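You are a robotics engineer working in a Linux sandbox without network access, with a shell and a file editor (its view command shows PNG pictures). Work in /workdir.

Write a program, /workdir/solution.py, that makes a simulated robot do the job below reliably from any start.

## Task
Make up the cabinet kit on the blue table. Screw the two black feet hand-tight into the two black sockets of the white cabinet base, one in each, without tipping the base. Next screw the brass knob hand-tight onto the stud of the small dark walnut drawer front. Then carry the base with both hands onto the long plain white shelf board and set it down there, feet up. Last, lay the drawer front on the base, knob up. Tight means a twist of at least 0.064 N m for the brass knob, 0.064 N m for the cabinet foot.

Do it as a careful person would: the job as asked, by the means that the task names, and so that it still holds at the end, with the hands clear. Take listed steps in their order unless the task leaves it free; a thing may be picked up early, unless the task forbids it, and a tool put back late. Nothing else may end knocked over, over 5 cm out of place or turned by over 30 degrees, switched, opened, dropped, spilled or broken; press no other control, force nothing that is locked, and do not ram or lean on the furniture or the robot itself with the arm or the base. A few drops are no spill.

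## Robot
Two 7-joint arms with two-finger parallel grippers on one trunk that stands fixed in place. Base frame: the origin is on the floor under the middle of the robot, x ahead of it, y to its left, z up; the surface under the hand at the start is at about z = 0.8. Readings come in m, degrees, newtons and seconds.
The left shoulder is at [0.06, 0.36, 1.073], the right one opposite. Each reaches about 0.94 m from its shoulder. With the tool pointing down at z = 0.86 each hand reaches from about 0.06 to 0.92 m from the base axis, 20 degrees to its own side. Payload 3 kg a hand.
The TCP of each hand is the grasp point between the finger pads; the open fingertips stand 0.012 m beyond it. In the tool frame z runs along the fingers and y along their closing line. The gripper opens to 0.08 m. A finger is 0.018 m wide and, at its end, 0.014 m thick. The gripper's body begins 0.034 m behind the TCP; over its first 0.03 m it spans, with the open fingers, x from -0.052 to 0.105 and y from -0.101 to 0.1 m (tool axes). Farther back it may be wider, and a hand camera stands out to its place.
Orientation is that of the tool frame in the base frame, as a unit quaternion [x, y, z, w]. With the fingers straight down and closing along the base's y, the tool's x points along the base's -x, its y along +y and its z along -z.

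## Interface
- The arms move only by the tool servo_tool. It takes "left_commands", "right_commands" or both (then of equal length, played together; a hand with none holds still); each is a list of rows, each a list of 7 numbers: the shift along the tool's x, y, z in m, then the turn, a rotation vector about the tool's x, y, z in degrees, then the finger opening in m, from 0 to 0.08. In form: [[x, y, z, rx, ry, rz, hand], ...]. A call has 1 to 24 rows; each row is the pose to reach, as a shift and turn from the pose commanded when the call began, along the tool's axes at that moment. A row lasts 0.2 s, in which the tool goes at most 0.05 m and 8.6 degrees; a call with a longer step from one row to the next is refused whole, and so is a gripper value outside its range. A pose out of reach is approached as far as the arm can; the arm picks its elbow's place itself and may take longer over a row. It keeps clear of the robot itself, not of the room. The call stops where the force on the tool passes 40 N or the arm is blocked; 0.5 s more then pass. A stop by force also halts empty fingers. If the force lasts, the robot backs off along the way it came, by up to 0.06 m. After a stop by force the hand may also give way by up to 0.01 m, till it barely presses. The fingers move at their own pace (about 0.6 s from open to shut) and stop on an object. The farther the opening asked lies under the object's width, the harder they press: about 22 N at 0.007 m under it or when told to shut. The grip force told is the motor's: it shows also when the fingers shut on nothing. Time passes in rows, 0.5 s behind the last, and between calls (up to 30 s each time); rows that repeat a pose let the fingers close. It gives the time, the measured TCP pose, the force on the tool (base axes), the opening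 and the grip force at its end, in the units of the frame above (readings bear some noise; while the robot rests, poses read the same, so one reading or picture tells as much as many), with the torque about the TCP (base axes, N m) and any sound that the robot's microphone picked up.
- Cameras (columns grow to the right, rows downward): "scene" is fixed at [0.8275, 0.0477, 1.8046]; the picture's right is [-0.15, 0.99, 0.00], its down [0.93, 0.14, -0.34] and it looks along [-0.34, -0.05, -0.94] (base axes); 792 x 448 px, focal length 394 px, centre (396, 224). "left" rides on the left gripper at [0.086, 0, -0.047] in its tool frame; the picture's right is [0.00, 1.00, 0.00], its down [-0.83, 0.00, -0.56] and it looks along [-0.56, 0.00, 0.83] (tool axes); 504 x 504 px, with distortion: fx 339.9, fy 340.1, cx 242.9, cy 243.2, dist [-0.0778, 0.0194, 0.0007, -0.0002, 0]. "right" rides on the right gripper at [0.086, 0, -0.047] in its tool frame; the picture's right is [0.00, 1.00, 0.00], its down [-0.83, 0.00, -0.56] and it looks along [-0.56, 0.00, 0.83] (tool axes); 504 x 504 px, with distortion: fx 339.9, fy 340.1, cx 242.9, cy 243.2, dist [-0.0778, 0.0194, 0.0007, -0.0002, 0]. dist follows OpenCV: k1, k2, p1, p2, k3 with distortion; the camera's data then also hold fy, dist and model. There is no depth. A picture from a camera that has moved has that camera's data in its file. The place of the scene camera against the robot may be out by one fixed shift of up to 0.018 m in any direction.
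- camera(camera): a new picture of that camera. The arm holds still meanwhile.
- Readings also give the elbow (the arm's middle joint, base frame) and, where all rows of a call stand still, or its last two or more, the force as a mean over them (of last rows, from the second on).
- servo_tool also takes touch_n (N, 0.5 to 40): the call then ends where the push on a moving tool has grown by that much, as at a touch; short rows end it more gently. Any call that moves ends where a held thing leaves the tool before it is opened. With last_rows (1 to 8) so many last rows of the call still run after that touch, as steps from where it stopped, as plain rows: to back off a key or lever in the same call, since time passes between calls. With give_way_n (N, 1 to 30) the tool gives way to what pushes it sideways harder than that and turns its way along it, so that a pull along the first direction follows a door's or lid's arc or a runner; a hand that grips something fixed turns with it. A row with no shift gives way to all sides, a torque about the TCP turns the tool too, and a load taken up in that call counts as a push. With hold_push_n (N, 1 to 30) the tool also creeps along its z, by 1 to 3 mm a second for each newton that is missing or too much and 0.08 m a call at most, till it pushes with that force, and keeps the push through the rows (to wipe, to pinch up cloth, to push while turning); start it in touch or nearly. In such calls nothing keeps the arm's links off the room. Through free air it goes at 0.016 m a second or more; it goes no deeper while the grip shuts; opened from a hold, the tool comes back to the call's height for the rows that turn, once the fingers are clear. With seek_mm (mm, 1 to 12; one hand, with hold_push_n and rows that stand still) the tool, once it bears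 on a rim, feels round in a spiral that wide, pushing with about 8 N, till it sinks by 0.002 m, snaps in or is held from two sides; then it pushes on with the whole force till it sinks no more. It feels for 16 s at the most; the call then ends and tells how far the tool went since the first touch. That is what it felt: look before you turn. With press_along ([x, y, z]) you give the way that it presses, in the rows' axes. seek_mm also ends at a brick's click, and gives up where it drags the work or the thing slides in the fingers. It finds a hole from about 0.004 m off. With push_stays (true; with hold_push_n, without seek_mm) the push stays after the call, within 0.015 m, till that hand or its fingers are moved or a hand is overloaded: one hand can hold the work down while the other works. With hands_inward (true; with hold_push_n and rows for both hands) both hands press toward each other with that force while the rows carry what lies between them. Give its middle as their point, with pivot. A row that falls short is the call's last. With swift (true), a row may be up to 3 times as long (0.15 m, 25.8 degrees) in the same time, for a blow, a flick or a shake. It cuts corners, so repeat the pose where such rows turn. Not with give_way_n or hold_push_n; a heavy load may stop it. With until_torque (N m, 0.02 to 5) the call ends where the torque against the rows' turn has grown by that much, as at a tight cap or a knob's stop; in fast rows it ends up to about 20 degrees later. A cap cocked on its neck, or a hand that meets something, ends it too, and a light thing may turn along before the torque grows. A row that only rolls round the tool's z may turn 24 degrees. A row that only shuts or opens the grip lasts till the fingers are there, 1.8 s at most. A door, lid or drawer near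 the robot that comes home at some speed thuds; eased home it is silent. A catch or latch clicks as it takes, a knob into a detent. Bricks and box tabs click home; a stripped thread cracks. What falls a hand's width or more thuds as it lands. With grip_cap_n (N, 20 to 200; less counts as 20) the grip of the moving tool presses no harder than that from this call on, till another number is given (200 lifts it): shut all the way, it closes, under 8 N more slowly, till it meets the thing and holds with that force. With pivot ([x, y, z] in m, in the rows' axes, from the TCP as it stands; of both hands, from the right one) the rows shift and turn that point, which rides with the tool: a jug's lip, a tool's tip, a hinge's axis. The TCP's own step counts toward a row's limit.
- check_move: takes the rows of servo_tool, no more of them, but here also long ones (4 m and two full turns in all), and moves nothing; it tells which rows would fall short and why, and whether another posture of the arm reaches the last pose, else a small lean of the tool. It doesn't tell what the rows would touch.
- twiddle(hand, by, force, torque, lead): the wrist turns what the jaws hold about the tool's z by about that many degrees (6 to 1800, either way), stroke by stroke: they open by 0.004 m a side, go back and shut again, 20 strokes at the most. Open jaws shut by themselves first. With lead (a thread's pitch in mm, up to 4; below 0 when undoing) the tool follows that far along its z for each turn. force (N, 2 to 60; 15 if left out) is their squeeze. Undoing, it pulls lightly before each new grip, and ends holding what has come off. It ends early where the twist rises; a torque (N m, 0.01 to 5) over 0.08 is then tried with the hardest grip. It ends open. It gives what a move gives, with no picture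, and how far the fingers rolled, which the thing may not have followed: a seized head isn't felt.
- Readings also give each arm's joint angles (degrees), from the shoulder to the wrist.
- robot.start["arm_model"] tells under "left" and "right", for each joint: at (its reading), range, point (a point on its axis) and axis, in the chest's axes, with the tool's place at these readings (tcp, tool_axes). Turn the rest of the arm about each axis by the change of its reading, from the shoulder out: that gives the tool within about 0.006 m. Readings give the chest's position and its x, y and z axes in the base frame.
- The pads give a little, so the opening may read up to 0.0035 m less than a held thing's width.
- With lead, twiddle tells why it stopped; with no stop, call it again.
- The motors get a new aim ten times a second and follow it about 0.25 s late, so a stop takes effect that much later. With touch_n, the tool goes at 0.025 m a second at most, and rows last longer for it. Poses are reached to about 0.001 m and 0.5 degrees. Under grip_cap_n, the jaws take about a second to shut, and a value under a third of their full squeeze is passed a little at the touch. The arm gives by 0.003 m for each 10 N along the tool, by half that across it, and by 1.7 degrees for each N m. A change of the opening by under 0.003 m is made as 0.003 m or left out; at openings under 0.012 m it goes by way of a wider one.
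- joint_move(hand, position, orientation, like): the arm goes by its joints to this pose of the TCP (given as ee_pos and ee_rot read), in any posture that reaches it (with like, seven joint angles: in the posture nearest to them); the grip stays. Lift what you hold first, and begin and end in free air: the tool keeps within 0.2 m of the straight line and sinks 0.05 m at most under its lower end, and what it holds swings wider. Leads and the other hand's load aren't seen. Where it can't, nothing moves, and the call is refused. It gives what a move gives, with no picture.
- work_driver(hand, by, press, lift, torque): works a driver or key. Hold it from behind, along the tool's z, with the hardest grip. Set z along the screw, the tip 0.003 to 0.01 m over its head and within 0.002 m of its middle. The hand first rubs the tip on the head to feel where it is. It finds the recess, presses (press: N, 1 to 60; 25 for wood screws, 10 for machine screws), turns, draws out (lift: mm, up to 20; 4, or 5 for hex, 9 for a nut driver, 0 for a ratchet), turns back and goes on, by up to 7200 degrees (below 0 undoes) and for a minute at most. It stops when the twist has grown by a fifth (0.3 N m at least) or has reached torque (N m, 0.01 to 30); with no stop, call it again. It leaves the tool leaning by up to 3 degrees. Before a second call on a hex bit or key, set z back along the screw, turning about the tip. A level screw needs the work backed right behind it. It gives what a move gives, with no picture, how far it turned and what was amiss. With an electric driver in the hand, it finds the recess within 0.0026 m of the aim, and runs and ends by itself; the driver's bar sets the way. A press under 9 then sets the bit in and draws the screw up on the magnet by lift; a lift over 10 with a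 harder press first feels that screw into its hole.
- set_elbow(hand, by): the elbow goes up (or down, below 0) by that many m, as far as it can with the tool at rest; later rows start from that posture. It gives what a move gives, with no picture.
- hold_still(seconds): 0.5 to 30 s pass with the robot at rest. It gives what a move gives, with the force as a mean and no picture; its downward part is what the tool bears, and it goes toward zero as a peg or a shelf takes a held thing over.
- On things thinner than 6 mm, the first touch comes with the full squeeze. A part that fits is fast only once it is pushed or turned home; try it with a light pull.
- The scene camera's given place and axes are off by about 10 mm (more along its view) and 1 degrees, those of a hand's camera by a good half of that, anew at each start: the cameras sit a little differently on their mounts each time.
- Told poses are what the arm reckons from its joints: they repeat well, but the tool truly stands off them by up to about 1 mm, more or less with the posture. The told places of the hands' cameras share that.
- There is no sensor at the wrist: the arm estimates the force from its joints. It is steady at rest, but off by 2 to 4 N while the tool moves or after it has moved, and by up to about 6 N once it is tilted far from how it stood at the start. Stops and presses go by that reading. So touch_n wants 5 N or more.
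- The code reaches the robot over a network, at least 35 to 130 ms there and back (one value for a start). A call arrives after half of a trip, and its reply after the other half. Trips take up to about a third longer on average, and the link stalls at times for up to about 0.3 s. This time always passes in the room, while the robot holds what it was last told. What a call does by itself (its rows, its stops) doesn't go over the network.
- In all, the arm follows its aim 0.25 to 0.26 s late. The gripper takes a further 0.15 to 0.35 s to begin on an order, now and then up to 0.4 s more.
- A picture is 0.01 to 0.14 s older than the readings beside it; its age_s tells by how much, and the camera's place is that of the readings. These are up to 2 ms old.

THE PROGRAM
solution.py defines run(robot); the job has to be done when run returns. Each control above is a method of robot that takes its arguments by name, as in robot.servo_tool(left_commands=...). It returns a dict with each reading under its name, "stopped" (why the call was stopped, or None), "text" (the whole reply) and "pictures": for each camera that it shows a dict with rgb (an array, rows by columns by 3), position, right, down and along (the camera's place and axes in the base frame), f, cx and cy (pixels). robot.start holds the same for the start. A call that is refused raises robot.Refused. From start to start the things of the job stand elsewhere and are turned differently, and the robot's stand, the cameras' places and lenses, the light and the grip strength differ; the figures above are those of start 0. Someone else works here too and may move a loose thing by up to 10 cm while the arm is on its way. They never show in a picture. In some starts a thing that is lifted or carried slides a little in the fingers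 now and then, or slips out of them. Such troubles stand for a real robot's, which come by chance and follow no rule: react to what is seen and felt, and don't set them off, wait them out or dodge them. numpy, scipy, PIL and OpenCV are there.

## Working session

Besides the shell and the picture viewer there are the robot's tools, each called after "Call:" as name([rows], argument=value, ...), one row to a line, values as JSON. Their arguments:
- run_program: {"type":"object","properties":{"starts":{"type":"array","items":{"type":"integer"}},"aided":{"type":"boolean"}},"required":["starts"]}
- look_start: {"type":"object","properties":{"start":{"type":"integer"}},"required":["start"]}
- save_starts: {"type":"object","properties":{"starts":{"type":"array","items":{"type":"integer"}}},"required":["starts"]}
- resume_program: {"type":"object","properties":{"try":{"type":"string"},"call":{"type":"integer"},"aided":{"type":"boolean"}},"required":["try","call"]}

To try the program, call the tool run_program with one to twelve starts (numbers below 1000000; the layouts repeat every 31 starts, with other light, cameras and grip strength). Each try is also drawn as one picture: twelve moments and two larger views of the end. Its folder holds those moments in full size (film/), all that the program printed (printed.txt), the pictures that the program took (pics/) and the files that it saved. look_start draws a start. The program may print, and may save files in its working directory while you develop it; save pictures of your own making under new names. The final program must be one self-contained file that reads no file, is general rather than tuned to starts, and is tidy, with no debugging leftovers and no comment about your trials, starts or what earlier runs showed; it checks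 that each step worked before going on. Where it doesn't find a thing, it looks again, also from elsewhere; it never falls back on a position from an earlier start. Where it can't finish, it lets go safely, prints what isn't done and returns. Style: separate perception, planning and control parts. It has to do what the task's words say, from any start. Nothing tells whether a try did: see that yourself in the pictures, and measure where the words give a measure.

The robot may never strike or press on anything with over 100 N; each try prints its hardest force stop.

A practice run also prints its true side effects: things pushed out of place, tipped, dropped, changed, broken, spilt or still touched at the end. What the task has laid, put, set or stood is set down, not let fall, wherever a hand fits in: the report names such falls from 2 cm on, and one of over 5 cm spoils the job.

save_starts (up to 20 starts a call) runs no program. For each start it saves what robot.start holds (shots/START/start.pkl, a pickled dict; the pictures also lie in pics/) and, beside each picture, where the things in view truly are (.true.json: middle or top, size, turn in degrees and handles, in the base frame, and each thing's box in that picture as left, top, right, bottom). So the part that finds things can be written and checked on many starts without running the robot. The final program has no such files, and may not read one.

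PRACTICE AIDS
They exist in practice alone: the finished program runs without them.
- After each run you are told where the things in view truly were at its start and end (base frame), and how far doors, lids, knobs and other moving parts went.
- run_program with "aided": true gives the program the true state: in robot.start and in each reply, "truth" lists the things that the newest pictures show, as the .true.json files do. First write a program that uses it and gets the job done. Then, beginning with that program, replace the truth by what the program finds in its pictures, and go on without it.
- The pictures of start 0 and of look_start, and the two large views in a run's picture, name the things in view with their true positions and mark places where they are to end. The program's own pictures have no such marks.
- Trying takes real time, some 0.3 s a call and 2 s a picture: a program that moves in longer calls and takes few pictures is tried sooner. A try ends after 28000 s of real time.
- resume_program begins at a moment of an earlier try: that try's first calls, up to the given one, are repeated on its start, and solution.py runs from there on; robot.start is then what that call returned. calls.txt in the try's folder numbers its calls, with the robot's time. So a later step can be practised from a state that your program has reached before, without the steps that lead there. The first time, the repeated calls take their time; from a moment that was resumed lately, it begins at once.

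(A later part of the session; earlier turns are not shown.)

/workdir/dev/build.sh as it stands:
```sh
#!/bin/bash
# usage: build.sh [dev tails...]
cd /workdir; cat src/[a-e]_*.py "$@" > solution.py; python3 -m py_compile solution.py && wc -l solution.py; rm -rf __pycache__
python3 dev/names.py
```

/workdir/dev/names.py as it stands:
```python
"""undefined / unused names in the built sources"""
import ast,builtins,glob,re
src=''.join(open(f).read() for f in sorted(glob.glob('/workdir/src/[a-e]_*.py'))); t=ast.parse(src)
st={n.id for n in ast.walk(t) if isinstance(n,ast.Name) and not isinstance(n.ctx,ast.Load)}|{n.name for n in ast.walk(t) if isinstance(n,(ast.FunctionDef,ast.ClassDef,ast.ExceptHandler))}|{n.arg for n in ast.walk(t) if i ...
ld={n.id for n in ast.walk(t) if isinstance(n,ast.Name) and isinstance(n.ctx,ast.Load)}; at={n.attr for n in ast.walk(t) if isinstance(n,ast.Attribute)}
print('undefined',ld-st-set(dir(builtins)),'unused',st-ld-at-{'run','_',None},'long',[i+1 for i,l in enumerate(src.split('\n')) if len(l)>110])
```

Call:
resume_program(try="063_start93250", call=261, aided=true)

```text
start 93250: the program ran to its end; ended at 467 s after 6 calls; force stops 0; side effects: none; picture: runs/068_start93250/film.png
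truly, at the start (base frame, m): upturned cabinet base middle [0.741, 0.007, 0.815], turned -3.0 degrees; walnut drawer front middle [0.858, 0.284, 0.809], turned 29.0 degrees; white cabinet shelf middle [0.379, -0.123, 0.808], turned 81.0 degrees; cabinet foot middle [0.68, -0.2, 0.839], turned 90.0 degrees; brass knob middle [0.7, 0.2, 0.814], turned 90.0 degrees; cabinet foot middle [0.83, -0.2, 0.839], turned 90.0 degrees; meter power button middle [0.67, 0.415, 0.836], slid to -0.0 (shut 0.0, open 0.003); moisture meter middle [0.641, 0.415, 0.814], turned 90.0 degrees; nail batten middle [0.39, 0.42, 0.819], turned 92.0 degrees; cordless driver middle [0.58, 0.587, 0.83], turned 90.0 degrees; rubber mallet middle [0.305, 0.61, 0.829], turned -90.0 degrees
truly, at the end (base frame, m): upturned cabinet base middle [0.38, -0.122, 0.831], turned -98.0 degrees; walnut drawer front middle [0.381, -0.121, 0.843], turned -8.0 degrees; white cabinet shelf middle [0.379, -0.123, 0.808], turned 81.0 degrees; cabinet foot middle [0.366, -0.211, 0.885], turned -78.0 degrees; brass knob middle [0.381, -0.121, 0.866], turned -89.0 degrees; cabinet foot middle [0.393, -0.033, 0.885], turned -167.0 degrees; first nail middle [0.392, 0.36, 0.854], slid to 0.0 (shut 0.0, open 0.02); nail batten middle [0.39, 0.42, 0.819], turned 92.0 degrees; meter power button middle [0.67, 0.415, 0.836], slid to -0.0 (shut 0.0, open 0.003)
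truly, parts that move: meter power button slides from 0 (shut) to 3 (open) mm: -0 at the start, -0 to -0 on the way, -0 at the end; third castor fork turns from 0 (shut) to 360 (open) degrees: 0 at the start, 0 to 0 on the way, 0 at the end; third castor wheel turns from 0 (shut) to 360 (open) degrees: -0 at the start, -0 to -0 on the way, -0 at the end; second castor fork turns from 0 (shut) to 360 (open) degrees: 0 at the start, 0 to 0 on the way, 0 at the end; second castor wheel turns from 0 (shut) to 360 (open) degrees: -0 at the start, -0 to -0 on the way, -0 at the end; table fence slides from 0 (shut) to 420 (open) mm: 0 at the start, 0 to 0 on the way, 0 at the end; first nail slides from 0 (shut) to 20 (open) mm: 0 at the start, 0 to 0 on the way, 0 at the end; second nail slides from 0 (shut) to 20 (open) mm: 0 at the start, 0 to 0 on the way, 0 at the end
CHECK base [0.38, -0.122, 0.831] -98.0 0 [0.816, 0.846]
CHECK foot [0.366, -0.211, 0.885] -78.0 0 [0.846, 0.924]
CHECK foot [0.393, -0.033, 0.885] -167.0 0 [0.846, 0.924]
CHECK front [0.381, -0.121, 0.843] -8.0 0 [0.834, 0.852]
CHECK knob [0.381, -0.121, 0.866] -89.0 0 [0.852, 0.881]
```

Call:
resume_program(try="063_start93284", call=262, aided=true)

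```text
start 93284: the program ran to its end; ended at 481 s after 6 calls; force stops 0; side effects: none; picture: runs/069_start93284/film.png
truly, at the start (base frame, m): upturned cabinet base middle [0.75, -0.05, 0.815], turned -180.0 degrees; walnut drawer front middle [0.867, 0.232, 0.809], turned 177.0 degrees; white cabinet shelf middle [0.394, -0.112, 0.808], turned 83.0 degrees; nail batten middle [0.39, 0.37, 0.819], turned 92.0 degrees; meter power button middle [0.67, 0.365, 0.836], slid to -0.0 (shut 0.0, open 0.003); moisture meter middle [0.641, 0.365, 0.814], turned 90.0 degrees; brass knob middle [0.7, 0.15, 0.814], turned 90.0 degrees; cabinet foot middle [0.68, -0.25, 0.839], turned 90.0 degrees; driver direction slider middle [0.561, 0.516, 0.853], slid to 0.01 (shut 0.0, open 0.02); cordless driver middle [0.58, 0.537, 0.83], turned 90.0 degrees; rubber mallet middle [0.305, 0.56, 0.829], turned -90.0 degrees; driver trigger middle [0.57, 0.555, 0.83], slid to -0.0 (shut 0.0, open 0.008); cordless driver battery middle [0.688, 0.52, 0.83], turned 90.0 degrees; cabinet foot middle [0.83, -0.25, 0.839], turned 90.0 degrees
truly, at the end (base frame, m): upturned cabinet base middle [0.396, -0.111, 0.831], turned 84.0 degrees; walnut drawer front middle [0.396, -0.111, 0.843], turned 174.0 degrees; white cabinet shelf middle [0.394, -0.112, 0.808], turned 83.0 degrees; cabinet foot middle [0.386, -0.201, 0.885], turned -79.0 degrees; brass knob middle [0.396, -0.111, 0.866], turned -72.0 degrees; cabinet foot middle [0.406, -0.022, 0.885], turned -169.0 degrees; first nail middle [0.392, 0.31, 0.854], slid to 0.0 (shut 0.0, open 0.02); nail batten middle [0.39, 0.37, 0.819], turned 92.0 degrees; meter power button middle [0.67, 0.365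, 0.836], slid to -0.0 (shut 0.0, open 0.003); moisture meter middle [0.641, 0.365, 0.814], turned 90.0 degrees
truly, parts that move: meter power button slides from 0 (shut) to 3 (open) mm: -0 at the start, -0 to -0 on the way, -0 at the end; driver direction slider slides from 0 (shut) to 20 (open) mm: 10 at the start, 10 to 10 on the way, 10 at the end; driver trigger slides from 0 (shut) to 8 (open) mm: -0 at the start, -0 to -0 on the way, -0 at the end; third castor fork turns from 0 (shut) to 360 (open) degrees: 0 at the start, 0 to 0 on the way, 0 at the end; third castor wheel turns from 0 (shut) to 360 (open) degrees: -0 at the start, -0 to -0 on the way, -0 at the end; second castor fork turns from 0 (shut) to 360 (open) degrees: 0 at the start, 0 to 0 on the way, 0 at the end; table fence slides from 0 (shut) to 420 (open) mm: 0 at the start, 0 to 0 on the way, 0 at the end; second castor wheel turns from 0 (shut) to 360 (open) degrees: -0 at the start, -0 to -0 on the way, -0 at the end
CHECK base [0.396, -0.111, 0.831] 84.0 0 [0.816, 0.846]
CHECK foot [0.386, -0.201, 0.885] -79.0 0 [0.846, 0.924]
CHECK foot [0.406, -0.022, 0.885] -169.0 0 [0.846, 0.924]
CHECK front [0.396, -0.111, 0.843] 174.0 0 [0.834, 0.852]
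CHECK knob [0.396, -0.111, 0.866] -72.0 0 [0.852, 0.881]
```

```bash
cd /workdir && dev/build.sh && cmp solution.py /tmp/final_d.py && cmp solution.py runs/063_start93368/solution.py && echo IDENTICAL; grep -n "open(\|pickle\|truth\|import os\|TEST\|CHECK" solution.py; grep -n "print(" solution.py; tail -25 solution.py; grep -h Setback runs/063_*/printed.txt
```

```text
2005 solution.py
undefined set() unused {'__post_init__', '__init__', '__matmul__'} long []
IDENTICAL
1901:                print(f"The {board.part.name} is tight: {sign}.")
1993:            print(f"Next: {words}.")
1997:            print(f"Setback: {setback}")
2005:    print("Not done: " + "; ".join(left) + "." if left else "The job is done.")
        self.set_down(self.bring(release, facing=scene.poses[BASE].yaw + 90))


def run(robot):
    """Look at the table, do the next step that is due, and so on till none is left."""
    job, setbacks_in_a_row = Job(robot), 0
    for _ in range(MAX_ROUNDS):
        try:
            job.survey(thorough=setbacks_in_a_row > 1)
            if not job.steps_left():
                break
            words, action = job.steps_left()[0]
            print(f"Next: {words}.")
            action()
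            setbacks_in_a_row = 0
        except (Setback, *MISREADINGS) as setback:
            print(f"Setback: {setback}")
            setbacks_in_a_row += 1
            job.let_go()
            if setbacks_in_a_row == MAX_SETBACKS_IN_A_ROW:
                break
    with suppress(Setback):
        job.arms.travel(PARKED)
    left = [words for words, _ in job.steps_left()]
    print("Not done: " + "; ".join(left) + "." if left else "The job is done.")
Setback: the drawer front is not where it was
Setback: stopped in row 4 (left hand): the held thing left the tool; the commanded pose is now the measured one
Setback: stopped in row 3 (right hand): the held thing left the tool; the commanded pose is now the measured one
```

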